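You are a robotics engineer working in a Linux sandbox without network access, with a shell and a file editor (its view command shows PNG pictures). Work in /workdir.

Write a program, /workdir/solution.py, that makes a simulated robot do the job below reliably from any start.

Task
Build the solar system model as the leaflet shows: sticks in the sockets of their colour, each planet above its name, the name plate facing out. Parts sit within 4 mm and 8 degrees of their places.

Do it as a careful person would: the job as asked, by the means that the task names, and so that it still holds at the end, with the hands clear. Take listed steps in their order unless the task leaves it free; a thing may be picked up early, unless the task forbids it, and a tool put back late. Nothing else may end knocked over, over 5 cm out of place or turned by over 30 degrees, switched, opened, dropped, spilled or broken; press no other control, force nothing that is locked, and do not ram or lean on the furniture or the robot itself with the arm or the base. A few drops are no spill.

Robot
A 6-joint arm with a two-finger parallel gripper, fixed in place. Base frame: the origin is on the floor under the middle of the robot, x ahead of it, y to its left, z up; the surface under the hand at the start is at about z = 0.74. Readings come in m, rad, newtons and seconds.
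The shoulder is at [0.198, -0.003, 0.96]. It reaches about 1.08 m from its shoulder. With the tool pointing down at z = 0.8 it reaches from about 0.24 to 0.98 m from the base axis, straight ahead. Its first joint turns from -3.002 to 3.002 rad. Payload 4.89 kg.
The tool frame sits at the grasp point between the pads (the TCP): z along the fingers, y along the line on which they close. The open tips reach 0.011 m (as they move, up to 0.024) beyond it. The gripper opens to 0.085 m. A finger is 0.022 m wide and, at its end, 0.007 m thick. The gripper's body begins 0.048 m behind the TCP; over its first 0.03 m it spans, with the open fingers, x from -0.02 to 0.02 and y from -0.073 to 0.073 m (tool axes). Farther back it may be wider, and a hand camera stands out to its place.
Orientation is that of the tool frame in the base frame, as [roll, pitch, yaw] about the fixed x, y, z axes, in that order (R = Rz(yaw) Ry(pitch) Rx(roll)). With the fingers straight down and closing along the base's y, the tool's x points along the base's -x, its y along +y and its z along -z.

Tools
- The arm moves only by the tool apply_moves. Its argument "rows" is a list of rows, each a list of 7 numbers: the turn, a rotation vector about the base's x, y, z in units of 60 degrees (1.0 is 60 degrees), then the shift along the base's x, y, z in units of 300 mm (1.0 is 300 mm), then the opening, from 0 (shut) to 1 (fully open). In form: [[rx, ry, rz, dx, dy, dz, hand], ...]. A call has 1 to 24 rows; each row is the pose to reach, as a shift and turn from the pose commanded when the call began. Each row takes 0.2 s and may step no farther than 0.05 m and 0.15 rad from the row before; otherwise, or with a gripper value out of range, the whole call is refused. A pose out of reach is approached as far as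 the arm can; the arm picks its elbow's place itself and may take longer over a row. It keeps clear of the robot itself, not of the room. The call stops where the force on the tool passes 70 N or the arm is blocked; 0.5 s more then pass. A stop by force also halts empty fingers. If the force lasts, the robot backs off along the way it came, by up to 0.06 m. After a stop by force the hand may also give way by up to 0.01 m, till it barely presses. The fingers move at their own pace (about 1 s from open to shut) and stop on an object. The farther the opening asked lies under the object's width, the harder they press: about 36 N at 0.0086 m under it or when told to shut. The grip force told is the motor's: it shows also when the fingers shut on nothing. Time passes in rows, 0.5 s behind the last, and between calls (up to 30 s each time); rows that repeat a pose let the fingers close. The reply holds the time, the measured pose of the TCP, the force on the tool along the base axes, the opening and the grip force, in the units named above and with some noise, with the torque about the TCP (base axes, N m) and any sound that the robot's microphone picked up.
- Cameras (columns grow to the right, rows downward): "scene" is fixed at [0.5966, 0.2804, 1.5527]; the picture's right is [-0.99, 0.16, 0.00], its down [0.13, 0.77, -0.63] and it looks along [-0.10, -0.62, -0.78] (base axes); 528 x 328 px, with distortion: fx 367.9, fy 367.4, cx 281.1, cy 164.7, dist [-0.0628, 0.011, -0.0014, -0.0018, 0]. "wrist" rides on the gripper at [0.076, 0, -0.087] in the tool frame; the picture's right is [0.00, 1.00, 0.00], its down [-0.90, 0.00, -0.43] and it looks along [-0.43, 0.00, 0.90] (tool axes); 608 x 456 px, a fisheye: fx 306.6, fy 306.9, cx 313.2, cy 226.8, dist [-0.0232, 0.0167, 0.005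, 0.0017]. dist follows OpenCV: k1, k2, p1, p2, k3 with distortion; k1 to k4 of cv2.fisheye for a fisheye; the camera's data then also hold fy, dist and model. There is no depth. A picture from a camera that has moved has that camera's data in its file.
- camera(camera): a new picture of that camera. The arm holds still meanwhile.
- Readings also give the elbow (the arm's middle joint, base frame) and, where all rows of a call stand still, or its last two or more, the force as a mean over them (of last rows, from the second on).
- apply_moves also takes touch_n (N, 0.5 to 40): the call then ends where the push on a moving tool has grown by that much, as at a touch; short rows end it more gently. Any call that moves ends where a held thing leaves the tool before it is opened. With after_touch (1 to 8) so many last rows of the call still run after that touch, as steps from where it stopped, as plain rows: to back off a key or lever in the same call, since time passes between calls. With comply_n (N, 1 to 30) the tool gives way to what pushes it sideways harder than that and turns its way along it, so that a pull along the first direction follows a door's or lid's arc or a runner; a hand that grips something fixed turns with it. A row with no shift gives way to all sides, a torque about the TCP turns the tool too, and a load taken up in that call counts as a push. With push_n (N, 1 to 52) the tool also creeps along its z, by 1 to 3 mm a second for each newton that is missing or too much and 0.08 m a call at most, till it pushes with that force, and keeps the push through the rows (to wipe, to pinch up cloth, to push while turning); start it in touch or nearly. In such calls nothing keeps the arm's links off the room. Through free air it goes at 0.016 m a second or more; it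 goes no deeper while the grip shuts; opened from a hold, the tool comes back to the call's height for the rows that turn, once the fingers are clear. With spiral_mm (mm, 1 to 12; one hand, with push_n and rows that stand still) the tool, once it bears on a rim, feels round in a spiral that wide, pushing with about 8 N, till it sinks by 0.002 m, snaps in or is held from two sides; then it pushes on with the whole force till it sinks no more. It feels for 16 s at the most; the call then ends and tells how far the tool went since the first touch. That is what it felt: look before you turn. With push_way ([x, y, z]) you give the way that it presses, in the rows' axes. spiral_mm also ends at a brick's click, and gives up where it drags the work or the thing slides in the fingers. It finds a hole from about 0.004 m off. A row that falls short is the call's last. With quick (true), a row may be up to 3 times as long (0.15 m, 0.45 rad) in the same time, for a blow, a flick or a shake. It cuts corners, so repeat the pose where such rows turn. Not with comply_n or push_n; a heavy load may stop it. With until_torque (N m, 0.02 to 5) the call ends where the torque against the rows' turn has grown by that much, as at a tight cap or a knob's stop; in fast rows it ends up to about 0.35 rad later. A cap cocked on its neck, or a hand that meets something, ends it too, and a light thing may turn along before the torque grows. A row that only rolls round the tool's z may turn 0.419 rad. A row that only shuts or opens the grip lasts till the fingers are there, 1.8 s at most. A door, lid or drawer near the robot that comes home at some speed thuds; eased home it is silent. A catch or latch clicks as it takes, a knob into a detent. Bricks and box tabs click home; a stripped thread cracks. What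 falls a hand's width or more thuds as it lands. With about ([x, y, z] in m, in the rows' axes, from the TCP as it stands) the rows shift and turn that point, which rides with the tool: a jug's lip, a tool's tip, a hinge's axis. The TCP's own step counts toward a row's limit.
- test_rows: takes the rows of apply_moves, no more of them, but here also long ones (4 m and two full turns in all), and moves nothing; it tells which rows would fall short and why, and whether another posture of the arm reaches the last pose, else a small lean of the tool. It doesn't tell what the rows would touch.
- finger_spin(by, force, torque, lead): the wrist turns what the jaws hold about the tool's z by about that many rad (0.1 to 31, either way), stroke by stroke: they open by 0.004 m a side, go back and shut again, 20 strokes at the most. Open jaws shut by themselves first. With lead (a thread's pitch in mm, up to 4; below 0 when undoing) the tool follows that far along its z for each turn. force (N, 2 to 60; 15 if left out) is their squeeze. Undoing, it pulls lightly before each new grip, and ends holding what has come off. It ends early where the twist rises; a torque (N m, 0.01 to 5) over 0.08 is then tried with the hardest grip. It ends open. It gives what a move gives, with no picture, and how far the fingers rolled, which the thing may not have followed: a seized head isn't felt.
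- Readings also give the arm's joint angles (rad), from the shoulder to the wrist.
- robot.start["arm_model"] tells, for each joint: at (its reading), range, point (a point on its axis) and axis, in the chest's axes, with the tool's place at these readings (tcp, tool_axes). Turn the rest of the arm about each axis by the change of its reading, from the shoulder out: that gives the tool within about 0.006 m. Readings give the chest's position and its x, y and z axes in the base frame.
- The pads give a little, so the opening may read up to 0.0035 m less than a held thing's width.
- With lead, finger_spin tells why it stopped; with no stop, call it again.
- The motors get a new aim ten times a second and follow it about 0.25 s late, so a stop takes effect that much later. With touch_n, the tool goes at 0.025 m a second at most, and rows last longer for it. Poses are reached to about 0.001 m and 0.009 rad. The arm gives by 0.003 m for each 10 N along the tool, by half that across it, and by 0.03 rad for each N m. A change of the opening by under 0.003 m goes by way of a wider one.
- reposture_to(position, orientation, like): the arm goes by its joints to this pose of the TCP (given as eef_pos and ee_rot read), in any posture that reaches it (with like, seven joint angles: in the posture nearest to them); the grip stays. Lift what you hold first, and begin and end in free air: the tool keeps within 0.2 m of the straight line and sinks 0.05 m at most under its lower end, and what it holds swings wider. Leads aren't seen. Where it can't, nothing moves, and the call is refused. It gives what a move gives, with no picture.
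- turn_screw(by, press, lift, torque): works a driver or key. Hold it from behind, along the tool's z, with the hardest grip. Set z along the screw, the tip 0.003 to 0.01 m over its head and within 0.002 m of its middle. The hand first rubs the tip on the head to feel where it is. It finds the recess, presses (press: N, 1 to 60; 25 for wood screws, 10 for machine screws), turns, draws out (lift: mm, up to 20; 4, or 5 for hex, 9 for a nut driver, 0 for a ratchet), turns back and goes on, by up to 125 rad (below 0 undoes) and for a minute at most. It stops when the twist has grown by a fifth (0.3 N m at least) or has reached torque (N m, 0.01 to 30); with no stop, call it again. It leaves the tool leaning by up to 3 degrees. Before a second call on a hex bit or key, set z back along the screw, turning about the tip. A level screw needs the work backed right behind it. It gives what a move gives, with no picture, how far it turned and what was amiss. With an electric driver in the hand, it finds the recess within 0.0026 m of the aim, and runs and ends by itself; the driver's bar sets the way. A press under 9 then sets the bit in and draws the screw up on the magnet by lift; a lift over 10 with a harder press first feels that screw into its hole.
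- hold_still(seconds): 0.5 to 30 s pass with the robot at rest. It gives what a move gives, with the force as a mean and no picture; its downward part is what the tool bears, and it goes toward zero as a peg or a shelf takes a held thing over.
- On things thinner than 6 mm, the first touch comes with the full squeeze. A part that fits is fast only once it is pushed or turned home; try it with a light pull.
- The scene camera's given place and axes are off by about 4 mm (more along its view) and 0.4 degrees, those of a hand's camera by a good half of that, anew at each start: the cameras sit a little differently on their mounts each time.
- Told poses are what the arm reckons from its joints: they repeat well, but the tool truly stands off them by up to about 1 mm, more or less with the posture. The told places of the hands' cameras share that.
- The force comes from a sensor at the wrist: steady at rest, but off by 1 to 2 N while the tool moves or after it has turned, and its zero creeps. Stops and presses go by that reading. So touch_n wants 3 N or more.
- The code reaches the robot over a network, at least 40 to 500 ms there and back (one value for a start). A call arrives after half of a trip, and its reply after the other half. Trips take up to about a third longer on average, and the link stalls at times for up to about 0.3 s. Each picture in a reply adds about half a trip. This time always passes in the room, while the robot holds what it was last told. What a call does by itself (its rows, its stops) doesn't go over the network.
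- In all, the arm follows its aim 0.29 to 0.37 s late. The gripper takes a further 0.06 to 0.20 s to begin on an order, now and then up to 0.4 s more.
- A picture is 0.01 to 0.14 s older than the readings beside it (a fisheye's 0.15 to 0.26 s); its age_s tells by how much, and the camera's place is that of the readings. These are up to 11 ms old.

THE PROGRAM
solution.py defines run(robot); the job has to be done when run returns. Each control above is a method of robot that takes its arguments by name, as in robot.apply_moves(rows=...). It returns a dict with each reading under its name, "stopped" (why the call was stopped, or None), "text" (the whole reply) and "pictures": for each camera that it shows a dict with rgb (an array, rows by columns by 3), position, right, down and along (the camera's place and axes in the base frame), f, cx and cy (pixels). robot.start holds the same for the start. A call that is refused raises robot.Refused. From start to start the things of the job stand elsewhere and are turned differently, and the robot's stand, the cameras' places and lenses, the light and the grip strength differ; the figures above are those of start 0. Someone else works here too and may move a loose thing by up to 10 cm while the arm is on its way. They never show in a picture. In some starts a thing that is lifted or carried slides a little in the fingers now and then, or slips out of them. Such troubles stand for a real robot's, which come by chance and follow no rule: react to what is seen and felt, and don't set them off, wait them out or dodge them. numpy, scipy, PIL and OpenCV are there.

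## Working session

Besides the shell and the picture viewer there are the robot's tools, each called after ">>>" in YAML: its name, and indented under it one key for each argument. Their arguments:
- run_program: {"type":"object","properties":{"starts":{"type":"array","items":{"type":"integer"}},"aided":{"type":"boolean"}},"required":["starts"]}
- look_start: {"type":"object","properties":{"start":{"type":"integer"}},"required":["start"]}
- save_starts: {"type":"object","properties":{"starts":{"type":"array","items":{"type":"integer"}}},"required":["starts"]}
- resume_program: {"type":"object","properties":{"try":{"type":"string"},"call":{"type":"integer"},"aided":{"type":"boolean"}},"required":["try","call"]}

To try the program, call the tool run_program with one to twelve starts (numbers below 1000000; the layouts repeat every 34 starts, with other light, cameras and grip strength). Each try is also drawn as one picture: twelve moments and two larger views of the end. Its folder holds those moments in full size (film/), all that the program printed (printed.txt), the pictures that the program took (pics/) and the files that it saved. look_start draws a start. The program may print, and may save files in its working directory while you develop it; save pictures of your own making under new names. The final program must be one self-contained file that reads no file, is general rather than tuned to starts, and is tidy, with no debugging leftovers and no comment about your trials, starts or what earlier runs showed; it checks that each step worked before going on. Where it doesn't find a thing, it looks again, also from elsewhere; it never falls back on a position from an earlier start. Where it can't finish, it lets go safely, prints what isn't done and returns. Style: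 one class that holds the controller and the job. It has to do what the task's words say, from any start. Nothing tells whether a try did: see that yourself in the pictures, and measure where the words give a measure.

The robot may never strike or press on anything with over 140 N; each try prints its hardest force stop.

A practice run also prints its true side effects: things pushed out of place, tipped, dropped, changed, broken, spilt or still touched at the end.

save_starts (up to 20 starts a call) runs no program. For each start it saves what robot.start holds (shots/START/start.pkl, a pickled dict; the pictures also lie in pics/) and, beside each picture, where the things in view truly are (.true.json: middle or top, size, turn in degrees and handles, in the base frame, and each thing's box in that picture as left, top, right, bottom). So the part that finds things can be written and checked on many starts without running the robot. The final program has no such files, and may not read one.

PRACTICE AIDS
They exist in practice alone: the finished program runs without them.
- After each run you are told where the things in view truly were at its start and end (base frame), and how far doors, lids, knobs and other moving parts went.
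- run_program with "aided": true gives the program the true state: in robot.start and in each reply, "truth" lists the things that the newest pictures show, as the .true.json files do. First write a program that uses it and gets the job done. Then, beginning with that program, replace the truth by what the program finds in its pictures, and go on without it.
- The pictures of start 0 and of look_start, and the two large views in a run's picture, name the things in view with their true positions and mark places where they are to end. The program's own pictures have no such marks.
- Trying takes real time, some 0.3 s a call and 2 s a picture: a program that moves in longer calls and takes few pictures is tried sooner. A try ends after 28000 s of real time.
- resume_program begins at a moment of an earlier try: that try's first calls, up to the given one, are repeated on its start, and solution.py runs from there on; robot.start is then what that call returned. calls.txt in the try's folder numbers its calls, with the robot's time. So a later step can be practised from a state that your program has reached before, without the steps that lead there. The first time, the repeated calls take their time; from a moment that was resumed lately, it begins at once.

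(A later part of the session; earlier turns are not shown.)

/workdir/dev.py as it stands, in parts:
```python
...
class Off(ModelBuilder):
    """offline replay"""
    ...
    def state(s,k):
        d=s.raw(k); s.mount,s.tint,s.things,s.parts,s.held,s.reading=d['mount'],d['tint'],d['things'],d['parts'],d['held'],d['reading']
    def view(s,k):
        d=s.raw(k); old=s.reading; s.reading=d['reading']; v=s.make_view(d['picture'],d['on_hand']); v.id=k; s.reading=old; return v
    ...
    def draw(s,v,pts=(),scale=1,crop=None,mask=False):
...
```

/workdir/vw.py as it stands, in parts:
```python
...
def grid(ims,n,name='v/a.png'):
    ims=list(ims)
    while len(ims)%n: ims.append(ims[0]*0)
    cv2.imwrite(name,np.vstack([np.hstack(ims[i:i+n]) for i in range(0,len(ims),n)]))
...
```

```bash
cd /workdir && cat src/70_hand.py src/90_job.py
```

```text
    # ------------------------------------------------------------------ taking hold

    @staticmethod
    def grip_spot(part, axes):
        """The point of a part between the pads, and how far the finger tips may pass it."""
        if part.kind == "stick":
            return part.centre + (part.half - 0.015) * axes[:, 2], min(0.018, 2 * part.half - 0.04)
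        if part.kind == "plate":
            return part.centre + (part.half - 0.007) * axes[:, 2], 0.005
        return part.centre, 0.012 if part.kind == "ball" else 0.006

    @staticmethod
    def tip_drop(depth, pitch):
        """How far the lowest corner of a finger tip lies under the gripped point."""
        return depth * np.cos(pitch) + PAD_HALF * np.abs(np.sin(pitch))

    def gripping_boxes(self, width, gap):
        """The room that the hand takes while it shuts from this gap to this width."""
        return np.vstack([self.hand_boxes(width), self.hand_boxes(gap)[:8]])

    def grip_sides(self, part, axes):
        """The headings from which the pads meet a part squarely, each with the part's width there."""
        if part.kind == "plate":
            along = np.arctan2(axes[1, 0], axes[0, 0])
            sides = [(along + np.pi / 2, PLATE[0]), (along - np.pi / 2, PLATE[0])]
            return sides + [(along, PLATE[1]), (along + np.pi, PLATE[1])] * int(abs(axes[2, 1]) < 0.3)
        width = 2 * (COLLAR_RADIUS if part.name == "Saturn" else part.radius)
        headings = np.arctan2(axes[1, 2], axes[0, 2]) + np.radians(np.arange(0, 360, 15))
        any_side = part.kind == "ball" and part.name != "Saturn"
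        return [(heading, width) for heading in headings if any_side or abs(axes[:, 2] @ self.spin(heading)[:, 1]) < 0.15]

    def ends_of_grip(self, part, inner, depth):
        """What can be done with a part whose axes in the hand are these: rows of (cost, upward, direct).

        Upward is the direction in the hand that will point up. Direct means straight to the part's place."""
        def pitch_for(upward):
            return np.arctan2(-upward[0], -upward[2])

        def possible(upward):
            return PITCHES[0] - 0.03 < pitch_for(upward) < PITCHES[-1] + 0.03 and abs(upward[1]) < 0.3

        axis, upright = inner[:, 2], part.axes[2, 2] > 0.99
        if part.kind != "ball" or upright:
            if possible(axis):
                return [(abs(pitch_for(axis)), axis, True), (4 + abs(pitch_for(axis)), axis, False)]
            flat = part.kind == "plate" and part.axes[2, 2] < -0.5
            return [(8, face, False) for face in (inner[:, 1], -inner[:, 1]) if flat and possible(face)]
        pitches = np.linspace(PITCHES[0], PITCHES[-1], 96)
        pitches = pitches[self.tip_drop(depth, pitches) < part.radius - 0.0012]
        upwards = np.column_stack([-np.sin(pitches), 0 * pitches, -np.cos(pitches)])
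        tilts = np.arccos(np.clip(upwards @ axis, -1, 1))
        costs = np.where(tilts < 0.6 * np.arcsin(FLAT_RADIUS / part.radius), 8 * tilts,
                         np.where(tilts > 1.1, 3 + 4 * tilts, np.inf)) + 0.5 * np.abs(pitches)
        return [(costs.min(), upwards[costs.argmin()], False)] if len(costs) and costs.min() < np.inf else []

    def grips(self, part):
        """The ways to take hold of a part, as options."""
        options = []
        turned = part.kind == "ball" and part.axes[2, 2] <= 0.99
        for axes in [part.axes] + [part.axes * [1, -1, -1]] * (part.kind in ("stick", "ring")):
            spot, deepest = self.grip_spot(part, axes)
            height = spot[2] - self.ground(spot)
            if turned:
                deepest = np.sqrt(np.clip((part.radius - 0.002) ** 2 - PAD_HALF ** 2, 0.004 ** 2, deepest ** 2))
            for heading, width in self.grip_sides(part, axes):
                boxes = {gap: self.gripping_boxes(width, gap) for gap in (width + 0.012, width + 0.007)}
                for pitch in PITCHES:
                    tool = self.downward(heading, pitch)
                    most = min(deepest, (height - 0.0012 - self.tip_drop(0, pitch)) / np.cos(pitch))
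                    for depth in {most, min(most, 0.004)}:
                        if part.kind == "ball" and depth < 0.0035:
                            continue
                        position = spot - (self.finger_reach(width) - depth) * tool[:, 2]
                        for cost, upward, direct in self.ends_of_grip(part, tool.T @ axes, depth):
                            held = Bag(part=part, centre=(part.centre - position) @ tool, axes=tool.T @ axes, width=width,
                                       spot=(spot - position) @ tool, upward=upward, direct=direct)
                            cost += abs(pitch) + 0.8 * (depth < most) + 0.5 * (width == PLATE[0])
                            options += [Bag(position=position, axes=tool, boxes=boxes[gap], gap=gap, held=held, cost=cost + 0.7 * rank)
                                        for rank, gap in enumerate(boxes)]
        return options

    def usable_grips(self, part):
        """The grips, best first, that clear the table and let the hand get to the part's place too."""
        spheres = self.obstacles(part.name)
        for grip in self.ranked(self.grips(part), spheres):
            if self.headroom(grip.position, grip.axes, grip.boxes) > 0.001:
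                if not grip.held.direct or next(self.ranked(self.seat_options(grip.held), spheres), None):
                    yield grip

    def pick(self, part):
        """Takes hold of a part and lifts it clear. Tells whether it is in the hand."""
        top = self.part_spheres(part)[:, 2:].sum(1).max()
        spot, deepest = self.grip_spot(part, part.axes * np.sign(part.axes[2, 2] + 1e-9))
        grip = self.go_over(self.usable_grips(part), top - spot[2] + deepest + 0.022)
        if grip is None:
            return False
        self.note("grip", part.name, grip.position, self.lean_and_heading(grip.position, grip.axes), "room", grip.room, "gap", grip.gap, "direct", grip.held.direct, grip.held.upward)
        view = self.look()
        foot = part.centre - part.half * UP if part.kept else None
        turn = (1e-3,) * 3 if part.kind == "ball" else (0.03, 0.03, 0.03)
        shift = (0.0012, 0.0012, 0.0002) if part.kept and part.kind == "stick" else (0.003, 0.003, 0.0002)
        fitted = self.fit_part(part, [view], shift, turn, 0.006, pivot=foot)
        self.note("  hover", fitted.centre, fitted.centre - part.centre, fitted.axes[:, 2], fitted.share, fitted.contrast)
        if not self.is_seen(fitted) or np.linalg.norm(fitted.centre - part.centre) > 0.005:
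            return False
        if part.views and np.linalg.norm(fitted.centre - part.centre) < 0.002:
            fitted = self.fit_part(part, part.views + [view] * 2, (0.002,) * 3, turn, 0.002)
        change = fitted.axes @ part.axes.T
        spot = grip.position + grip.axes @ grip.held.spot
        position = grip.position + fitted.centre + change @ (spot - part.centre) - spot
        axes = change @ grip.axes if part.kind == "plate" else grip.axes
        inner = axes.T @ change @ grip.axes @ grip.held.axes
        part.centre, part.axes = fitted.centre, fitted.axes
        above = np.append(position[:2], self.position[2])
        self.slide(above, axes)
        arrived = self.slide(position, axes, step=0.005, touch_n=6)
        self.note("  at grip", self.position - position, arrived)
        if arrived or self.position[2] < position[2] + 0.0015:
            self.set_opening(0)
            self.note("  shut", self.reading["finger_gap"], self.reading["wrist_force"])
            if -0.004 < self.reading["finger_gap"] - grip.held.width < 0.002 and self.reading["finger_gap"] > 0.002:
                self.held = self.squared(self.altered(grip.held, centre=(part.centre - self.position) @ self.axes, axes=inner))
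            else:
                self.set_opening(grip.gap)
        part.views, part.kept = [], False
        self.slide(self.position + 0.025 * UP, step=0.008)
        return self.still_holding()

    def squared(self, held):
        """How a part sits once the pads have centred it and turned it flat against them."""
        if held.part.kind != "ball":
            lever = (held.centre - held.spot) @ held.axes
            if held.part.kind == "plate":
                normal = held.axes[:, np.abs(held.axes[1]).argmax()]
                held.axes = self.swing(normal, np.sign(normal[1]) * np.array([0, 1.0, 0])) @ held.axes
            else:
                held.axes = self.swing(held.axes[:, 2], self.unit(held.axes[:, 2] * [1, 0, 1])) @ held.axes
            held.centre = held.spot + held.axes @ lever
        held.centre[1] = 0.0
        return held

    def in_hand(self):
        """The held part, with its pose brought up to date."""
        part = self.held.part
        part.centre, part.axes = self.position + self.axes @ self.held.centre, self.axes @ self.held.axes
        return part

    def still_holding(self):
        if self.held is not None and self.reading["finger_gap"] < max(self.held.width - 0.006, 0.0015):
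            self.note("lost", self.in_hand().name, self.position)
            self.lose()
        return self.held is not None

    def lose(self):
        """Notes that the held part has left the hand, to lie somewhere under it."""
        part = self.in_hand()
        part.centre[2] = self.ground(part.centre) + part.radius
        self.held = None

    def measure_held(self, view):
        """Measures how the held part sits between the fingers now. Tells whether it was seen there."""
        part, held = self.in_hand(), self.held
        turn = (1e-3,) * 3 if part.kind == "ball" else (0.005, 0.05, 0.005)
        pivot = self.position + self.axes @ held.spot
        fitted = self.fit_part(part, [view], (0.001, 0.0003, 0.001), turn, 0.004, self.axes, pivot)
        self.note("  held", (fitted.centre - part.centre) @ self.axes, self.turn_vector(fitted.axes @ part.axes.T) @ self.axes, fitted.share, fitted.contrast)
        if not self.is_seen(fitted):
            return False
        held.centre, held.axes = (fitted.centre - self.position) @ self.axes, self.axes.T @ fitted.axes
        return True

    # ------------------------------------------------------------------ putting down

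    def support(self, part):
        """The part that this one rests on in the model; None for the base."""
        kind = dict(ball="stick", ring="ball").get(part.kind)
        return next((other for other in self.parts if other.kind == kind and other.seat == part.seat), None)

    def seat(self, part):
        """Where a part belongs, and how far it sinks from where it may first touch."""
        base, under = self.things["base"], self.support(part)
        if part.kind == "stick":
            return self.place_in(base, self.socket_spot(part.seat, SOCKET_FLOOR_Z + part.half)), RIM_Z - SOCKET_FLOOR_Z
        if part.kind == "plate":
            return self.place_in(base, [0, SLOT_Y, SOCKET_FLOOR_Z + part.half]), SLOT_Z - SOCKET_FLOOR_Z
        if part.kind == "ring":
            return under.centre, 0.012
        depth = BALLS[part.name][2]
        return under.centre + under.half * under.axes[:, 2] + (part.half - depth) * UP, depth

    def carrying_pose(self, held, centre, axes):
        """The tool's pose nearest to these axes that has the held part upright at this place."""
        if held.part.kind == "plate":
            axes = self.spin(self.things["base"][2]) @ held.axes.T
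        else:
            axes = self.swing(axes @ held.axes[:, 2], UP) @ axes
        return centre - axes @ held.centre, axes

    def seat_options(self, held):
        centre = self.seat(held.part)[0]
        boxes = self.gripping_boxes(held.width, held.width + 0.008)
        headings = [0] if held.part.kind == "plate" else np.radians(np.arange(0, 360, 15))
        pitch = np.arctan2(-held.axes[0, 2], -held.axes[2, 2])
        poses = [self.carrying_pose(held, centre, self.downward(heading, pitch)) for heading in headings]
        return [Bag(position=position, axes=axes, gap=0, boxes=boxes, cost=0) for position, axes in poses]

    def measure_support(self, part, view):
        """Measures the base and what the part is to rest on. Tells whether they are where they were."""
        fit = self.fit([view], lambda x, eye: self.thing_outline("base", x, eye), self.things["base"],
                       [0.002, 0.002, 0.01, 0.0001], 0.003, self.part_spheres(self.in_hand()))
        self.note("  base", fit.values - self.things["base"], fit.share)
        under = self.support(part)
        if under is None:
            if fit.share > 0.5:
                self.move_thing("base", fit.values)
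            return fit.share > 0.5
        fitted = self.fit_seated(under, [view])
        self.note("  support", fitted.centre - under.centre, fitted.axes[:, 2], fitted.share, fitted.contrast)
        if self.is_seen(fitted):
            under.centre, under.axes = fitted.centre, fitted.axes
        return self.is_seen(fitted)

    def fit_seated(self, part, views):
        """Fits a part that sits in the model, where a stick may lean a little in its socket."""
        if part.kind == "stick":
            return self.fit_part(part, views, (0.0007, 0.0007, 0.0002), (0.02, 0.02, 1e-3), pivot=part.centre - part.half * part.axes[:, 2])
        return self.fit_part(part, views, (0.002, 0.002, 0.0005), (1e-3,) * 3 if part.kind == "ball" else (0.03,) * 3)

    def press_home(self, position, axes, entry):
        """Lowers the held part from just over its place until it sits. Tells whether it went all the way in."""
        self.slide(position + (entry + 0.003) * UP, axes, step=0.01)
        self.note("  over", self.position - position - (entry + 0.003) * UP, self.turn_vector(self.axes @ axes.T))
        self.slide(position - 0.004 * UP, axes, step=0.002, touch_n=4)
        self.note("  touch", self.position - position, self.reading["wrist_force"])
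        for options in (dict(), dict(spiral_mm=3)):
            if self.still_holding() and self.position[2] > position[2] + 0.002:
                self.follow([(self.position, self.axes)], rest=7, push_n=8, push_way=[0, 0, -1], **options)
                self.note("  push", options, self.position - position, self.reading["wrist_force"])
                self.slide(self.position + 0.0015 * UP)
        return self.still_holding() and self.position[2] < position[2] + 0.003

    def let_go(self):
        """Opens the hand a little and lifts it off the part."""
        part, width = self.in_hand(), self.held.width
        self.held = None
        self.set_opening(width + 0.008)
        top = self.part_spheres(part)[:, 2:].sum(1).max()
        self.slide(np.append(self.position[:2], max(top + 0.05, self.position[2] + 0.02)), step=0.012, rest=2)

    def insert(self, part):
        """Puts the held part in its place and lets go. Tells whether that was done."""
        for _ in range(3):
            entry = self.seat(part)[1]
            rise = entry + 0.022 + (0.3 if part.kind == "ring" else 1.0 if part.kind == "ball" else 0) * part.radius
            option = self.go_over(self.ranked(self.seat_options(self.held), self.obstacles()), rise)
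            if option is None or not self.still_holding():
                return False
            self.note("seat", part.name, option.position, self.lean_and_heading(option.position, option.axes), "room", option.room)
            view = self.look()
            if not self.measure_held(view):
                return False
            if not self.measure_support(part, view):
                self.look_again()
                if not self.still_holding():
                    return False
                continue
            position, axes = self.carrying_pose(self.held, self.seat(part)[0], self.axes)
            self.slide(position + rise * UP, axes)
            if self.still_holding() and self.press_home(position, axes, entry):
                self.let_go()
                part.centre, part.axes = self.seat(part)[0], self.spin(self.things["base"][2])
                return True
            self.slide(position + rise * UP, axes, step=0.01)
            if not self.still_holding():
                return False
        return False

    def free_spots(self):
        """Places on the bare table with room all round, near the hand and well within reach."""
        places = self.plane(self.things["table"], 30, 0.02, TABLE_Z).reshape(-1, 3)
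        places = places[self.inside("table", places) > 0.08]
        spheres = np.vstack([self.part_spheres(part) for part in self.parts if part.centre is not None and part is not self.held.part])
        room = (np.linalg.norm(places[:, None, :2] - spheres[:, :2], axis=2) - spheres[:, 3]).min(1)
        for name in self.things.keys() - {"table"}:
            room = np.minimum(room, -self.inside(name, places) + 0.025 * (name in ("rack", "tray")))
        reach = np.linalg.norm(places[:, :2] - self.arm.hub[:2], axis=1)
        cost = (30 * np.maximum(0.09 - room, 0) + 10 * np.maximum(np.abs(reach - 0.58) - 0.17, 0) + 100 * (room < 0.05)
                + 1.5 * np.linalg.norm(places[:, :2] - self.position[:2], axis=1))
        spots = []
        for _ in range(5):
            spots.append((places[cost.argmin()], cost.min()))
            cost[np.linalg.norm(places - spots[-1][0], axis=1) < 0.06] = np.inf
        return spots

    def set_down(self, upward):
        """Stands the held part on a free place of the table, with this direction in the hand pointing up."""
        held, options = self.held, []
        tool = self.downward(0, np.arctan2(-upward[0], -upward[2]))
        tool = self.swing(tool @ upward, UP) @ tool
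        boxes = self.gripping_boxes(held.width, held.width + 0.008)
        posed = self.altered(held.part, centre=np.zeros(3), axes=tool @ held.axes)
        height = (self.part_spheres(posed)[:, 2:] @ [-1, 1]).max()
        for spot, cost in self.free_spots():
            for heading in np.radians(np.arange(0, 360, 20)):
                axes = self.spin(heading) @ tool
                options.append(Bag(position=spot + height * UP - axes @ held.centre, axes=axes, gap=0, boxes=boxes, cost=cost))
        option = self.go_over(self.ranked(options, self.obstacles(), 0.005, 0.03), 0.02)
        if option is None:
            return False
        self.note("set down", held.part.name, option.position, self.lean_and_heading(option.position, option.axes), option.room)
        lowest = option.position - min(0.006, self.headroom(option.position, option.axes, boxes) - 0.001) * UP
        if self.slide(lowest + 0.01 * UP, step=0.004, touch_n=4):
            self.slide(lowest, step=0.001, touch_n=3)
        self.note("  down", self.position - option.position, self.reading["wrist_force"])
        if self.still_holding():
            self.let_go()
        return True

    # ------------------------------------------------------------------ the job

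    def move_thing(self, name, pose):
        """Notes a thing's new pose, and that the parts which it carries went with it."""
        old, self.things[name] = self.things[name], pose
        for part in self.parts:
            if part.done if name == "base" else part.kept and (part.kind == "ring") == (name == "tray"):
                part.centre = self.place_in(pose, (part.centre - [old[0], old[1], old[3]]) @ self.spin(old[2]))
                part.axes = self.spin(pose[2] - old[2]) @ part.axes

    def look_again(self):
        """Goes over the table again and notes what has been moved. Gives the pictures."""
        views = self.overview()
        for name in ("base", "rack", "tray"):
            old = self.things[name]
            if self.find_thing(name, views, old, 0.15):
                new, self.things[name] = self.things[name], old
                self.move_thing(name, new)
        return views

    def find_again(self, part):
        """Looks for a part that is not where it was thought to be."""
        last = part.centre
        views = self.look_again()
        if part.kept and self.is_seen(self.fit_part(part, views, (0.002, 0.002, 0.0005), (0.03,) * 3)):
            return True
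        part.kept = False
        return (last is not None and self.find_part(part, views, last, 0.15)) or self.find_part(part, views, self.things["table"], 0.62)

    def is_in_place(self, part, views):
        fitted = self.fit_seated(part, views)
        off = np.linalg.norm(fitted.centre - self.seat(part)[0])
        self.note("check", part.name, fitted.centre - self.seat(part)[0], fitted.axes[:, 2], fitted.share, fitted.contrast)
        if self.is_seen(fitted) and off < 0.004:
            part.centre, part.axes = fitted.centre, fitted.axes
            return True
        return False

    def install(self, part):
        """Brings one part to its place, turning it upright on the table first where it needs that."""
        known, failures = part.centre is not None, 0
        for _ in range(14):
            if failures > 4:
                break
            if not known and not self.find_again(part):
                failures += 2
                continue
            known = (part.kept and part.kind != "plate" or self.study(part)) and self.pick(part)
            if not known:
                failures += 1
            elif self.held.direct and self.insert(part):
                part.done = known = self.is_in_place(part, [self.look()])
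                if part.done:
                    return
                failures += 1
            elif self.still_holding():
                self.set_down(self.held.upward)
            else:
                known = False

    def build(self):
        views = self.survey()
        if views is None:
            return
        self.parts = self.list_parts()
        for part in self.parts:
            if part.centre is None:
                self.find_part(part, views, self.things["table"], 0.62)
        for part in self.parts:
            under = self.support(part)
            if under is None or under.done:
                self.install(part)
        self.slide(np.append(self.position[:2], OVERVIEW_Z), step=0.04)
        print("not done:", [part.name for part in self.parts if not part.done])

    def note(self, *what):
        pass
```

```bash
cd /workdir && cat dev.py vw.py solution.py; cat t6.py; ls runs 2>/dev/null; ls tries 2>/dev/null
```

```text
import sys,os,time,pickle; sys.path.insert(0,'/workdir')
import numpy as np
from core import *
np.set_printoptions(precision=4,suppress=True,linewidth=200)
def fmt(w):
    if isinstance(w,(float,np.floating)): return f'{w:.4f}'
    return str(w)
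class DevB(ModelBuilder):
    def __init__(s,robot):
        s.nv=0; s.t0=time.time(); os.makedirs('views',exist_ok=True); s.logf=open('log.txt','w'); super().__init__(robot)
    def note(s,*w): print(f"[{s.reading['clock']:.0f}s v{s.nv-1}]",*map(fmt,w),file=s.logf,flush=True)
    def make_view(s,picture,on_hand):
        v=super().make_view(picture,on_hand); v.id=s.nv
        rd={k:x for k,x in s.reading.items() if k not in('pictures',)}
        pickle.dump(dict(picture=picture,on_hand=on_hand,reading=rd,mount=s.mount,tint=s.tint,things=s.things,parts=s.parts,held=s.held),open(f'views/{s.nv}.pkl','wb')); s.nv+=1
        return v
    def follow(s,poses,rest=0,**o):
        ok=super().follow(poses,rest,**o)
        known=('clock','eef_pos','ee_rot','wrist_force','moment','finger_gap','gripper_force','joint angles','elbow','joints allow','chest','mean force')
        ex=[l[:150] for l in s.reading['text'].split('\n') if not l.startswith(known) and 'as much as was asked' not in l]
        if ex: s.note('   reply',ex)
        return ok
    def reachable(s,poses):
        ok=super().reachable(poses)
        if not ok: s.note('   unreachable',poses[-1][0])
        return ok
class Off(ModelBuilder):
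    """offline replay"""
    def __init__(s,run,k=None):
        s.run=run; st=pickle.load(open('/workdir/shots/0/start.pkl','rb')); super().__init__(Bag(start=st)); s.quiet=False
        if k is not None: s.state(k)
    def note(s,*w):
        if not s.quiet: print(*map(fmt,w))
    def raw(s,k): return pickle.load(open(f'/workdir/runs/{s.run}/views/{k}.pkl','rb'))
    def state(s,k):
        d=s.raw(k); s.mount,s.tint,s.things,s.parts,s.held,s.reading=d['mount'],d['tint'],d['things'],d['parts'],d['held'],d['reading']
    def view(s,k):
        d=s.raw(k); old=s.reading; s.reading=d['reading']; v=s.make_view(d['picture'],d['on_hand']); v.id=k; s.reading=old; return v
    def count(s): return len(os.listdir(f'/workdir/runs/{s.run}/views'))
    def draw(s,v,pts=(),scale=1,crop=None,mask=False):
        im=v.lens['rgb'][...,::-1].copy()
        if mask: im[v.free<0.5]=im[v.free<0.5]//2+np.array([90,0,0],'uint8')
        im=cv2.resize(im,None,fx=scale,fy=scale,interpolation=cv2.INTER_CUBIC)
        for P in pts:
            if P.shape[1]>6: P=P[P[:,6]>0]
            for u in s.project(v,P[:,:3]): cv2.circle(im,tuple(np.clip(np.round((u+.5)*scale-.5),-99,9999).astype(int)),1 if scale>1.4 else 0,(255,0,255),-1)
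        if crop is not None:
            c,w=crop; u=(s.project(v,np.array(c))+.5)*scale; im=cv2.getRectSubPix(im,(w,w),tuple(map(float,u)))
        return im
def truth_lines(t):
    return [f"{x['name']} {np.array(x['centre'])} tilt {x.get('tilt')} yaw {x.get('yaw')} z {x.get('foot_top_z')}" for x in t]
class DevT(DevB):
    """also logs the truth nearest to the part in work"""
    cur=None
    def install(s,part):
        s.cur=part; s.note('=== install',part.name); super().install(part); s.note('=== end',part.name,part.done,'real',round(time.time()-s.t0))
    def look(s,camera='wrist'):
        r=s.robot.camera(camera=camera); v=s.make_view(r['pictures'][camera],camera=='wrist'); t=r.get('truth')
        if t and s.cur is not None and s.cur.centre is not None:
            c=s.position+s.axes@s.held.centre if s.held else s.cur.centre
            k=min(t,key=lambda x:np.linalg.norm(np.array(x['centre'])-c))
            if np.linalg.norm(np.array(k['centre'])-c)<0.02 and str(k)!=getattr(s,'lastt',0): s.note('      truth',truth_lines([k])[0]); s.lastt=str(k)
        return v
import pickle,cv2,numpy as np
def L(run,n): return pickle.load(open(f'runs/{run}/{n}.pkl','rb'))['pictures']['wrist']
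def crop(p,w,h,s,c=None):
    im=p['rgb'][...,::-1]; c=c or (313,227)
    x0=int(np.clip(c[0]-w//2,0,608-w)); y0=int(np.clip(c[1]-h//2,0,456-h))
    return cv2.resize(im[y0:y0+h,x0:x0+w][::-1,::-1].copy(),None,fx=s,fy=s,interpolation=cv2.INTER_CUBIC)
def grid(ims,n,name='v/a.png'):
    ims=list(ims)
    while len(ims)%n: ims.append(ims[0]*0)
    cv2.imwrite(name,np.vstack([np.hstack(ims[i:i+n]) for i in range(0,len(ims),n)]))
def proj(p,P):
    P=np.asarray(P,float); M=np.array([p['right'],p['down'],p['along']]); q=(P-p['position'])@M.T
    k=p['dist']; r=np.hypot(q[...,0],q[...,1])+1e-12
    if p['model']=='fisheye':
        t=np.arctan2(r,q[...,2]); s=t*(1+k[0]*t**2+k[1]*t**4+k[2]*t**6+k[3]*t**8)/r
        x,y=q[...,0]*s,q[...,1]*s
    else:
        a,b=q[...,0]/q[...,2],q[...,1]/q[...,2]; r2=a*a+b*b; s=1+k[0]*r2+k[1]*r2**2+k[4]*r2**3
        x=a*s+2*k[2]*a*b+k[3]*(r2+2*a*a); y=b*s+k[2]*(r2+2*b*b)+2*k[3]*a*b
    return np.stack([p['f']*x+p['cx'],p['fy']*y+p['cy']],-1)
def start(s): return pickle.load(open(f'shots/{s}/start.pkl','rb'))
def rz(a): c,s=np.cos(a),np.sin(a); return np.array([[c,-s,0],[s,c,0],[0,0,1.]])
def ortho(p,c,yaw,z,w,h,res,gridmm=0):
    x,y=np.meshgrid(np.arange(-w/2,w/2,res),np.arange(h/2,-h/2,-res)); R=rz(yaw)
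    P=np.array([c[0],c[1],z])+x[...,None]*R[:,0]+y[...,None]*R[:,1]
    uv=proj(p,P).astype('f4'); im=cv2.remap(p['rgb'][...,::-1].copy(),uv[...,0],uv[...,1],cv2.INTER_CUBIC)
    if gridmm:
        for k in np.arange(-1,1,gridmm):
            i=int(round((k+w/2)/res)); j=int(round((h/2-k)/res)); col=(0,0,255) if abs(k)<1e-6 else (0,255,255)
            if 0<=i<im.shape[1]: im[::5,i]=col
            if 0<=j<im.shape[0]: im[j,::5]=col
    return im
import sys; sys.path.insert(0,'/workdir')
from dev import *
def run(robot):
    DevT(robot).build()
from dev import *
import time
o=Off('009_start14',13); views=[o.view(k) for k in range(3,8)]; o.quiet=True
o.parts=o.list_parts()
for p in o.parts:
    if p.centre is None: o.find_part(p,views,o.things['table'],0.62)
for p in o.parts:
    if p.kind=='ball': p.axes=np.eye(3)
    t=time.time(); g=next(o.usable_grips(p),None)
    if g is None: print(p.name,'NONE'); continue
    s=next(o.ranked(o.seat_options(g.held),o.obstacles(p.name)),None)
    print(p.name,g.position,o.lean_and_heading(g.position,g.axes),round(g.room,4),g.gap,g.held.direct,s and round(s.room,4),round(time.time()-t,2))
    p.centre,p.axes=o.seat(p)[0],o.spin(o.things['base'][2]); p.done=True
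002_start1
004_start0
005_start24
006_start0
007_start0
008_start0
009_start14
009_start2
010_start0
```

View /workdir/start0/pics/000_scene.png

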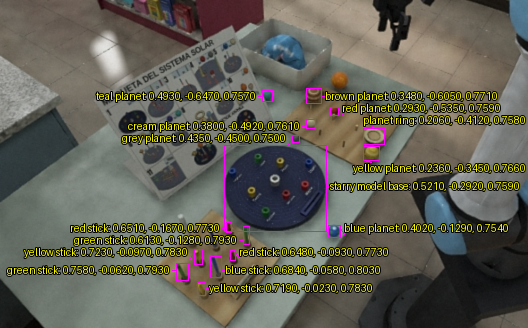

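```bash
cd /workdir && ls runs/010_start0 | head -20; head -150 runs/010_start0/log.txt | cut -c1-190
```

```text
calls.txt
film
film.png
log.txt
pics
printed.txt
solution.py
views
[1s v1] find base [ 0.5206 -0.2918  3.9244  0.0004] 1.1078 0.7602
[5s v2] find base [ 0.5223 -0.2917  3.9299  0.0001] 1.2360 0.9463
[5s v2] find table [ 0.6384 -0.424   0.7831 -0.    ] 0.4467 0.7500
[22s v7] find base [ 0.5222 -0.2918  3.9314  0.0004] 1.3945 0.7617
[22s v7] find rack [ 0.6883 -0.0957  3.9227  0.0001] 1.0351 0.8186
[22s v7] find tray [ 0.288  -0.4916  3.9251 -0.0002] 1.0196 0.8044
[22s v7] find leaflet [ 0.6543 -0.419   3.8044  0.0002] 1.0544 0.6716
[22s v7] find bin [ 0.4031 -0.8277  3.9293  0.0002] 0.8018 0.6951
[51s v13] calibrate [ 0.5207 -0.2936  3.9274  0.      0.0002 -0.0009  0.0011  0.0036  0.0004  0.0024] 0.9278 [-0.0648 -0.0769]
[51s v13]    candidate Mars [ 0.2926 -0.5363  0.7584] 0.8316 1.0000 0.8087
[51s v13]    candidate Mercury [ 0.4343 -0.4509  0.7492] 0.5420 0.8293 0.7653
[51s v13]    candidate Mercury [ 1.1674 -0.1051  0.7505] 0.4171 0.3716 0.1422
[51s v13]    candidate Mercury [ 0.5145 -0.571   0.7508] 0.4167 0.6585 0.3765
[51s v13]    candidate Earth [ 0.4014 -0.1303  0.7539] 0.3538 1.0000 0.5522
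[51s v13]    candidate Venus [ 0.3798 -0.4933  0.7612] 0.8334 0.8655 0.7887
[51s v13]    candidate Venus [ 0.5887 -0.1371  0.7598] 0.3558 0.3736 0.1646
[51s v13]    candidate Venus [ 0.2123 -0.3994  0.763 ] 0.3511 0.2977 0.0513
[51s v13]    candidate Saturn [ 0.2354 -0.3461  0.7656] 0.7609 0.8119 0.6543
[51s v13]    candidate Jupiter [ 0.3469 -0.6025  0.7679] 0.5192 0.4322 0.4690
[51s v13]    candidate Jupiter [ 0.3221 -0.6126  0.77  ] 0.1345 0.3808 0.0392
[51s v13]    candidate Jupiter [ 0.2242 -0.3847  0.772 ] 0.1295 0.4873 0.0300
[51s v13]    candidate Neptune [ 0.1587 -0.5862  0.7555] 0.8508 1.0000 0.9459
[51s v13]    candidate Uranus [ 0.4921 -0.6482  0.756 ] 0.8135 0.9848 0.8627
[51s v13]    candidate Sun [ 0.2416 -0.6709  0.7662] 0.6936 0.9097 0.7850
[51s v13]    candidate Sun [ 0.258  -0.6609  0.7674] 0.1817 0.3416 0.0701
[51s v13]    candidate Sun [ 0.2491 -0.696   0.7679] 0.1368 0.2662 0.0389
[51s v13] === install red stick of Mars
[57s v13] grip red stick of Mars [ 0.6478 -0.0947  0.7972] (array([0., 0., 0.]), np.float64(-3.141592653589793)) room 0.0067 gap 0.0200 direct True [ 0.  0. -1.]
[57s v14]       truth red stick [ 0.648 -0.093  0.773] tilt 0 yaw -135.0 z [0.748, 0.798]
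[57s v14]   hover [ 0.6485 -0.0944  0.7727] [ 0.0007  0.0003 -0.    ] [ 0.0131 -0.004   0.9999] 0.9167 0.6461
[61s v14]   at grip [-0.0003 -0.0002 -0.0006] True
[62s v14]   shut 0.0081 [0.0, -0.8, 0.3]
[70s v14] seat red stick of Mars [ 0.4464 -0.263   0.807 ] (array([-0.    , -0.0131,  0.    ]), np.float64(-3.141592653589794)) room 0.0042
[70s v15]       truth red stick [ 0.447 -0.262  0.826] tilt 1 yaw -135.0 z [0.801, 0.851]
[70s v15]   held [0.0009 0.0002 0.0001] [-0.001   0.0515  0.    ] 0.4118 0.1732
[78s v15] set down red stick of Mars [0.7793 0.0559 0.7913] (array([0., 0., 0.]), np.float64(-2.7925268031909276)) 0.0400
[82s v15]   down [ 0.      0.0002 -0.0024] [-0.1, 0.0, 0.0]
[88s v16]       truth red stick [0.779 0.057 0.765] tilt 0 yaw -115.0 z [0.74, 0.79]
[88s v16] study red stick of Mars [0.7773 0.054  0.7647] 0.9643 0.8197
[91s v17]   side red stick of Mars [0.7764 0.0537 0.7615] 0.8304 0.7480
[96s v18]   side red stick of Mars [0.7796 0.0555 0.7654] 0.6786 0.5581
[104s v19]   side red stick of Mars [0.7794 0.0558 0.7653] 0.5966 0.5257
[109s v20]   side red stick of Mars [0.779  0.0554 0.7649] 0.6107 0.5388
[112s v20] grip red stick of Mars [0.779  0.0553 0.7894] (array([0., 0., 0.]), np.float64(2.5530432094229822)) room 0.0310 gap 0.0200 direct True [ 0.0083  0.0048 -1.    ]
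[112s v21]   hover [0.7791 0.0556 0.7649] [ 0.0001  0.0002 -0.    ] [ 0.0202 -0.0265  0.9994] 0.7143 0.6431
[117s v21]   at grip [-0.0006 -0.0002 -0.0001] True
[118s v21]   shut 0.0081 [0.0, 0.5, 0.2]
[128s v21] seat red stick of Mars [ 0.4466 -0.2624  0.8075] (array([-0.0261, -0.007 ,  0.    ]), np.float64(1.8325957145940461)) room 0.0046
[128s v22]       truth red stick [ 0.447 -0.262  0.826] tilt 1 yaw -156.0 z [0.801, 0.851]
[128s v22]   held [0.0011 0.0001 0.0001] [-0.0003  0.0629  0.    ] 0.7000 0.3233
[128s v22]   base [-0.0001  0.0002  0.0001  0.0001] 0.9258
[130s v22]   over [-0.0006 -0.0002  0.0001] [-0.0001 -0.0034 -0.0001]
[132s v22]   touch [-0.0001 -0.0007  0.0176] [1.4, -1.9, -0.2]
[135s v22]   push {} [-0.     -0.0006  0.0074] [2.3, -3.0, 1.1]
[155s v22]    reply ['the tool went since the first touch: [-0.0015, 0.0022, -0.0013]']
[155s v22]   push {'spiral_mm': 3} [-0.0016  0.002  -0.0021] [6.0, -1.6, 5.7]
[160s v23]       truth red stick [ 0.445 -0.259  0.783] tilt 0 yaw -156.0 z [0.758, 0.808]
[160s v23] check red stick of Mars [-0.0015  0.0015  0.    ] [-0.0263  0.0296  0.9992] 0.7714 0.2305
[160s v23] === end red stick of Mars True real 129
[160s v23] === install red stick of Mercury
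[164s v23] grip red stick of Mercury [ 0.6508 -0.169   0.7972] (array([0., 0., 0.]), np.float64(1.5707963267948966)) room 0.0067 gap 0.0200 direct True [ 0.  0. -1.]
[164s v24]       truth red stick [ 0.651 -0.167  0.773] tilt 0 yaw -135.0 z [0.748, 0.798]
[164s v24]   hover [ 0.6511 -0.1693  0.7727] [ 0.0003 -0.0003 -0.    ] [ 0.0012 -0.0068  1.    ] 0.9722 0.7536
[168s v24]   at grip [ 0.0005  0.0001 -0.0007] True
[170s v24]   shut 0.0081 [-0.5, 0.7, 0.7]
[175s v24] seat red stick of Mercury [ 0.5    -0.2432  0.8067] (array([-0.0068,  0.    ,  0.    ]), np.float64(1.5707963267948963)) room 0.0038
[175s v25]       truth red stick [ 0.5   -0.241  0.825] tilt 0 yaw -135.0 z [0.8, 0.851]
[175s v25]   held [ 0.0004  0.0002 -0.0001] [-0.001   0.0382  0.    ] 0.7134 0.2621
[175s v25]   base [-0.0023  0.0027 -0.0052  0.    ] 0.9065
[178s v25]   over [-0.0007  0.0005 -0.0003] [-0.0034 -0.0006  0.003 ]
[179s v25]   touch [ 0.0004 -0.0002  0.0185] [-0.4, -1.0, -0.1]
[182s v25]   push {} [ 0.0001 -0.0008  0.0129] [-0.6, -3.6, 1.5]
[191s v25]    reply ['the tool went since the first touch: [-0.0005, -0.0018, -0.0002]', 'stopped in row 8: it sank and bears again, or is held from two sides; the commanded pose is now the 
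[191s v25]   push {'spiral_mm': 3} [-0.0003 -0.0023 -0.0007] [-0.1, -1.4, 0.2]
[196s v26]       truth red stick [ 0.498 -0.24   0.783] tilt 0 yaw -135.0 z [0.758, 0.808]
[196s v26] check red stick of Mercury [ 0.0002 -0.0005 -0.    ] [-0.0016 -0.0101  0.9999] 0.9653 0.2310
[196s v26] === end red stick of Mercury True real 158
[196s v26] === install yellow stick of Earth
[201s v26] grip yellow stick of Earth [ 0.719  -0.0245  0.8092] (array([0., 0., 0.]), np.float64(1.5707963267948966)) room 0.0113 gap 0.0200 direct True [ 0.  0. -1.]
[201s v27]       truth yellow stick [ 0.719 -0.023  0.783] tilt 0 yaw -135.0 z [0.748, 0.818]
[201s v27]   hover [ 0.7196 -0.0246  0.7827] [ 0.0006 -0.0001 -0.    ] [ 0.0031 -0.0043  1.    ] 0.9500 0.8104
[205s v27]   at grip [-0.0006 -0.0004 -0.0005] True
[207s v27]   shut 0.0081 [1.0, -0.4, -0.2]
[214s v27] seat yellow stick of Earth [ 0.5831 -0.2644  0.8191] (array([-0.0043,  0.    ,  0.    ]), np.float64(1.5707963267948966)) room 0.0162
[214s v28]       truth yellow stick [ 0.584 -0.262  0.835] tilt 0 yaw -135.0 z [0.8, 0.87]
[214s v28]   held [ 0.001   0.0002 -0.0001] [-0.0016  0.0433  0.    ] 0.8750 0.4834
[214s v28]   base [-0.0002 -0.0002  0.0008  0.    ] 0.9087
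[216s v28]   over [-0.0003  0.0003 -0.    ] [0.001 0.    0.   ]
[218s v28]   touch [-0.0002  0.0002  0.0195] [-0.4, 0.0, 0.5]
[220s v28]   push {} [-0.0001 -0.      0.0194] [-1.2, 0.7, 7.3]
[229s v28]    reply ['the tool went since the first touch: [0.0022, -0.0002, -0.02]', 'stopped in row 8: it sank and bears again, or is held from two sides; the commanded pose is now the mea
[229s v28]   push {'spiral_mm': 3} [ 0.0018 -0.0002 -0.0008] [0.5, 0.1, 1.2]
[234s v29]       truth yellow stick [ 0.583 -0.263  0.793] tilt 0 yaw -135.0 z [0.758, 0.828]
[234s v29] check yellow stick of Earth [-0.0001 -0.0005 -0.    ] [ 0.0029 -0.009   1.    ] 0.9000 0.5671
[234s v29] === end yellow stick of Earth True real 189
[234s v29] === install yellow stick of Venus
[238s v29] grip yellow stick of Venus [ 0.722  -0.0988  0.8092] (array([0., 0., 0.]), np.float64(1.5707963267948966)) room 0.0113 gap 0.0200 direct True [ 0.  0. -1.]
[238s v30]       truth yellow stick [ 0.723 -0.097  0.783] tilt 0 yaw -135.0 z [0.748, 0.818]
[238s v30]   hover [ 0.7224 -0.0987  0.7827] [0.0004 0.0001 0.    ] [0.0009 0.0013 1.    ] 0.9500 0.8001
[243s v30]   at grip [-0.0001  0.0001  0.0004] True
[244s v30]   shut 0.0081 [0.5, -0.4, 0.2]
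[254s v30] seat yellow stick of Venus [ 0.4942 -0.348   0.8201] (array([ 0.0013, -0.    ,  0.    ]), np.float64(1.5707963267948966)) room 0.0171
[254s v31]       truth yellow stick [ 0.495 -0.346  0.836] tilt 0 yaw -135.0 z [0.801, 0.871]
[254s v31]   held [ 0.0014  0.0001 -0.0002] [-0.0005  0.0646  0.    ] 0.8846 0.4297
[254s v31]   base [ 0.0005 -0.     -0.001  -0.    ] 0.9660
[256s v31]   over [-0.0008  0.0001  0.0002] [ 0.0001 -0.0011 -0.0002]
[258s v31]   touch [-0.0005 -0.0003  0.0192] [0.6, -0.3, 0.7]
[260s v31]   push {} [-0.0004 -0.0006  0.0191] [0.0, 1.1, 7.4]
[269s v31]    reply ['the tool went since the first touch: [0.0009, -0.003, -0.0139]', 'stopped in row 8: it sank and bears again, or is held from two sides; the commanded pose is now the me
[269s v31]   push {'spiral_mm': 3} [ 0.0005 -0.0036  0.0051] [0.8, 1.1, 0.1]
[273s v31] seat yellow stick of Venus [ 0.4947 -0.3483  0.8199] (array([ 0.0659, -0.0005,  0.    ]), np.float64(1.5708127220379908)) room 0.0166
[273s v32]       truth yellow stick [ 0.495 -0.346  0.838] tilt 6 yaw -133.0 z [0.802, 0.873]
[273s v32]   held [-0.0026  0.0001 -0.0002] [-0.0013 -0.1007  0.    ] 0.7980 -0.2095
[282s v32] set down yellow stick of Venus [0.7992 0.0374 0.804 ] (array([0., 0., 0.]), np.float64(1.7453292519943298)) 0.0400
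[286s v32]   down [ 0.0006 -0.0004 -0.0061] [-0.1, 0.0, 0.2]
[293s v33] study yellow stick of Venus [0.8    0.0307 0.7708] 0.6607 0.4936
[296s v34]   side yellow stick of Venus [0.7998 0.0319 0.7711] 0.5570 0.2687
[303s v35]   side yellow stick of Venus [0.7998 0.0319 0.771 ] 0.4472 0.1856
[320s v40] find base [ 0.5517 -0.2918  4.4232  0.0009] 1.3738 0.6253
[320s v40] find rack [ 0.6869 -0.0981  0.7756 -0.0003] 0.8690 0.7059
[320s v40] find tray [ 0.285  -0.4924  3.925  -0.0002] 1.0219 0.8304
[320s v40]    candidate yellow stick of Venus [0.7982 0.0444 0.7427] 0.2030 0.8304 0.3311
[320s v40]    candidate yellow stick of Venus [0.8021 0.0187 0.7427] 0.1296 0.5480 0.2075
[320s v40]    candidate yellow stick of Venus [0.8001 0.017  0.7759] 0.1815 0.4674 0.1293
[330s v41]       truth yellow stick [0.798 0.046 0.744] tilt 90 yaw -171.0 z [0.739, 0.749]
[330s v41] study yellow stick of Venus [0.7988 0.0443 0.7418] 0.9821 0.7515
[333s v42]   side yellow stick of Venus [0.7987 0.0446 0.7441] 0.8750 0.4814
[336s v43]   side yellow stick of Venus [0.7988 0.0446 0.7442] 0.7857 0.4285
[342s v44]   side yellow stick of Venus [0.7988 0.0446 0.7441] 0.7679 0.4449
[347s v45]   side yellow stick of Venus [0.7987 0.0447 0.7441] 0.7000 0.4491
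[353s v45] grip yellow stick of Venus [0.7907 0.0966 0.763 ] (array([-1.035 , -0.1593,  0.    ]), np.float64(1.7235509792118129)) room 0.0400 gap 0.0200 direct True [-0.4938 -0.     -0.8696]
[353s v46]   hover [0.7981 0.0438 0.7441] [-0.0006 -0.001  -0.    ] [ 0.1542 -0.9866 -0.0532] 0.8750 0.6694
[357s v46]   at grip [ 0.0001 -0.0002  0.0003] True
[359s v46]   shut 0.0000 [-0.8, 0.3, 0.4]
[370s v47]       truth yellow stick [0.803 0.038 0.744] tilt 90 yaw 10.0 z [0.739, 0.749]
[384s v51] find base [ 0.5519 -0.2918  4.4209  0.0009] 1.3906 0.6597
[384s v51] find rack [ 0.687  -0.0982  0.7765 -0.0003] 0.8650 0.7283
[384s v51] find tray [ 0.2851 -0.4923  3.9238 -0.0002] 1.0235 0.8533
[384s v51]    candidate yellow stick of Venus [0.8027 0.0365 0.7427] 0.1904 0.7143 0.3497
[384s v51]    candidate yellow stick of Venus [0.7986 0.0595 0.743 ] 0.1439 0.5201 0.2056
[384s v51]    candidate yellow stick of Venus [0.809  0.0002 0.743 ] 0.1329 0.5117 0.1762
[384s v51]    candidate yellow stick of Venus [0.8013 0.0227 0.7757] 0.1241 0.3509 0.0954
[392s v52] study yellow stick of Venus [0.8033 0.0365 0.7419] 1.0000 0.7106
[396s v53]   side yellow stick of Venus [0.8033 0.0368 0.744 ] 0.7411 0.4679
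[400s v54]   side yellow stick of Venus [0.8034 0.0369 0.7441] 0.7500 0.4188
[404s v55]   side yellow stick of Venus [0.8033 0.0369 0.7441] 0.7366 0.4456
[411s v56]   side yellow stick of Venus [0.8031 0.0377 0.7442] 0.6964 0.4290
[416s v56] grip yellow stick of Venus [0.794  0.0893 0.763 ] (array([-1.0312, -0.1826,  0.    ]), np.float64(1.7460310704254782)) room 0.0400 gap 0.0200 direct True [-0.4999  0.     -0.8661]
[416s v57]   hover [0.8028 0.0359 0.7442] [-0.0003 -0.0018 -0.    ] [ 0.1745 -0.9836 -0.0452] 0.8214 0.6191
[420s v57]   at grip [ 0.0002 -0.0005 -0.0005] True
```

```bash
cd /workdir && grep -n -A14 "install white" runs/010_start0/log.txt | cut -c1-200 | head -60; grep -n -A12 "install name" runs/010_start0/log.txt | cut -c1-200; grep -n "white stick" runs/010_start0/log.txt | grep -v candidate | cut -c1-160 | head -40
```

```text
2400:[7524s v826] === install white stick of Sun
2401-[7529s v826] grip white stick of Sun [ 0.6333 -0.0177  0.8692] (array([0., 0., 0.]), np.float64(-0.2617993877991493)) room 0.0400 gap 0.0240 direct True [ 0.  0. -1.]
2402-[7529s v827]   hover [ 0.6303 -0.0154  0.8126] [-0.003   0.0023 -0.0001] [-0.0407  0.0241  0.9989] 0.3423 0.0138
2403-[7546s v832] find base [ 0.5519 -0.2924  4.4114  0.0001] 1.1814 0.8123
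2404-[7546s v832] find rack [ 0.6967 -0.0669  0.9143 -0.0002] 0.8578 0.8603
2405-[7546s v832] find tray [ 0.2849 -0.4924  3.924  -0.0002] 1.1059 0.8608
2406-[7546s v832]    candidate white stick of Sun [ 0.4849 -0.0091  0.7464] 0.2128 0.5347 0.1019
2407-[7546s v832]    candidate white stick of Sun [0.5579 0.0501 0.7462] 0.1985 0.2404 0.0713
2408-[7546s v832]    candidate white stick of Sun [0.5131 0.0109 0.7459] 0.1976 0.2765 0.0604
2409-[7546s v832]    candidate white stick of Sun [ 0.7689 -0.1175  0.8128] 0.5832 0.6882 0.5358
2410-[7546s v832]    candidate white stick of Sun [ 0.7473 -0.1257  0.8131] 0.2842 0.4179 0.1004
2411-[7554s v833] study white stick of Sun [ 0.7671 -0.1161  0.8133] 0.8341 0.2518
2412-[7558s v834]   side white stick of Sun [ 0.767  -0.1161  0.813 ] 0.7859 0.2663
2413-[7561s v835]   side white stick of Sun [ 0.767  -0.1162  0.8129] 0.7798 0.2105
2414-[7567s v836]   side white stick of Sun [ 0.7669 -0.116   0.8128] 0.7484 0.2191
2490:[7777s v866] === install name plate
2491-[7782s v867] study name plate [ 0.7812 -0.1178  0.7611] 0.4340 -0.0000
2492-[7798s v872] find base [ 0.552  -0.2921  4.411   0.    ] 1.1896 0.7794
2493-[7798s v872] find rack [ 0.7077 -0.0692  0.9512 -0.0003] 0.8914 0.8664
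2494-[7798s v872] find tray [ 0.2852 -0.4923  3.9239 -0.0002] 1.1070 0.8666
2495-[7798s v872]    candidate name plate [1.0178 0.0546 0.7426] 0.3508 0.5310 0.3377
2496-[7798s v872]    candidate name plate [ 0.9052 -0.4048  0.7426] 0.2861 0.5831 -0.0010
2497-[7798s v872]    candidate name plate [ 0.6416 -0.9811  0.7423] 0.2773 0.5396 0.1015
2498-[7798s v872]    candidate name plate [ 0.9014 -0.3962  0.7553] 0.5363 0.4390 0.1298
2499-[7798s v872]    candidate name plate [ 0.5323 -0.6022  0.7562] 0.4998 0.4402 0.1431
2500-[7798s v872]    candidate name plate [0.9827 0.0705 0.7525] 0.4869 0.3378 0.0195
2501-[7815s v877] find base [ 0.552  -0.2921  4.4116 -0.    ] 1.1852 0.7607
2502-[7815s v877] find rack [ 0.7081 -0.0691  0.9506 -0.0003] 0.8901 0.8788
2400:[7524s v826] === install white stick of Sun
2401:[7529s v826] grip white stick of Sun [ 0.6333 -0.0177  0.8692] (array([0., 0., 0.]), np.float64(-0.2617993877991493)) room 0.0400 gap 0.0240 direct True [ 
2411:[7554s v833] study white stick of Sun [ 0.7671 -0.1161  0.8133] 0.8341 0.2518
2412:[7558s v834]   side white stick of Sun [ 0.767  -0.1161  0.813 ] 0.7859 0.2663
2413:[7561s v835]   side white stick of Sun [ 0.767  -0.1162  0.8129] 0.7798 0.2105
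2414:[7567s v836]   side white stick of Sun [ 0.7669 -0.116   0.8128] 0.7484 0.2191
2415:[7572s v837]   side white stick of Sun [ 0.7668 -0.116   0.8129] 0.7373 0.2423
2416:[7576s v837] grip white stick of Sun [ 0.7721 -0.1166  0.8691] (array([0., 0., 0.]), np.float64(1.4553422033428367)) room 0.0400 gap 0.0240 direct True [-0
2420:[7590s v838] seat white stick of Sun [ 0.5519 -0.2921  0.8797] (array([-0.0025,  0.    ,  0.    ]), np.float64(1.5707963267948966)) room 0.0330
2428:[7619s v839] seat white stick of Sun [ 0.5523 -0.2921  0.8797] (array([ 0.0612, -0.0001,  0.    ]), np.float64(1.5708003348286468)) room 0.0315
2430:[7624s v840] set down white stick of Sun [ 0.3341 -0.2999  0.8642] (array([-0.0185, -0.1046,  0.    ]), np.float64(1.3962634015954638)) 0.0400
2432:[7636s v841] study white stick of Sun [ 0.3407 -0.3012  0.8034] 0.2509 0.0573
2439:[7640s v842]   side white stick of Sun [ 0.3112 -0.3365  0.7512] 0.7646 0.6088
2440:[7645s v843]   side white stick of Sun [ 0.3126 -0.3361  0.7528] 0.9139 0.5682
2441:[7649s v844]   side white stick of Sun [ 0.3129 -0.3358  0.7528] 0.8357 0.5071
2442:[7657s v845]   side white stick of Sun [ 0.3128 -0.3359  0.7528] 0.8196 0.5230
2443:[7663s v845] grip white stick of Sun [ 0.2656 -0.3841  0.7734] (array([ 0.6233, -0.6108,  0.    ]), np.float64(-2.346056507246733)) room 0.0088 gap 0.0240 
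2447:[7678s v846] seat white stick of Sun [ 0.5616 -0.2825  0.8923] (array([-0.4117,  0.4117,  0.    ]), np.float64(-2.3561944901923453)) room 0.0400
2452:[7688s v848] check white stick of Sun [ 0.0005  0.0006 -0.    ] [0.0057 0.0081 1.    ] 0.8667 0.7659
2453:[7688s v848] === end white stick of Sun True real 10755
```

```bash
cd /workdir && cat > t7.py <<'E'
from dev import *
from vw import grid
o=Off('010_start0',14)
ims=[]
for k in (14,24,27,30,15,31):
    o.state(k); v=o.view(k); ims.append(o.draw(v))
grid(ims,3)
E
python3 t7.py
```

```text
(no output)
```

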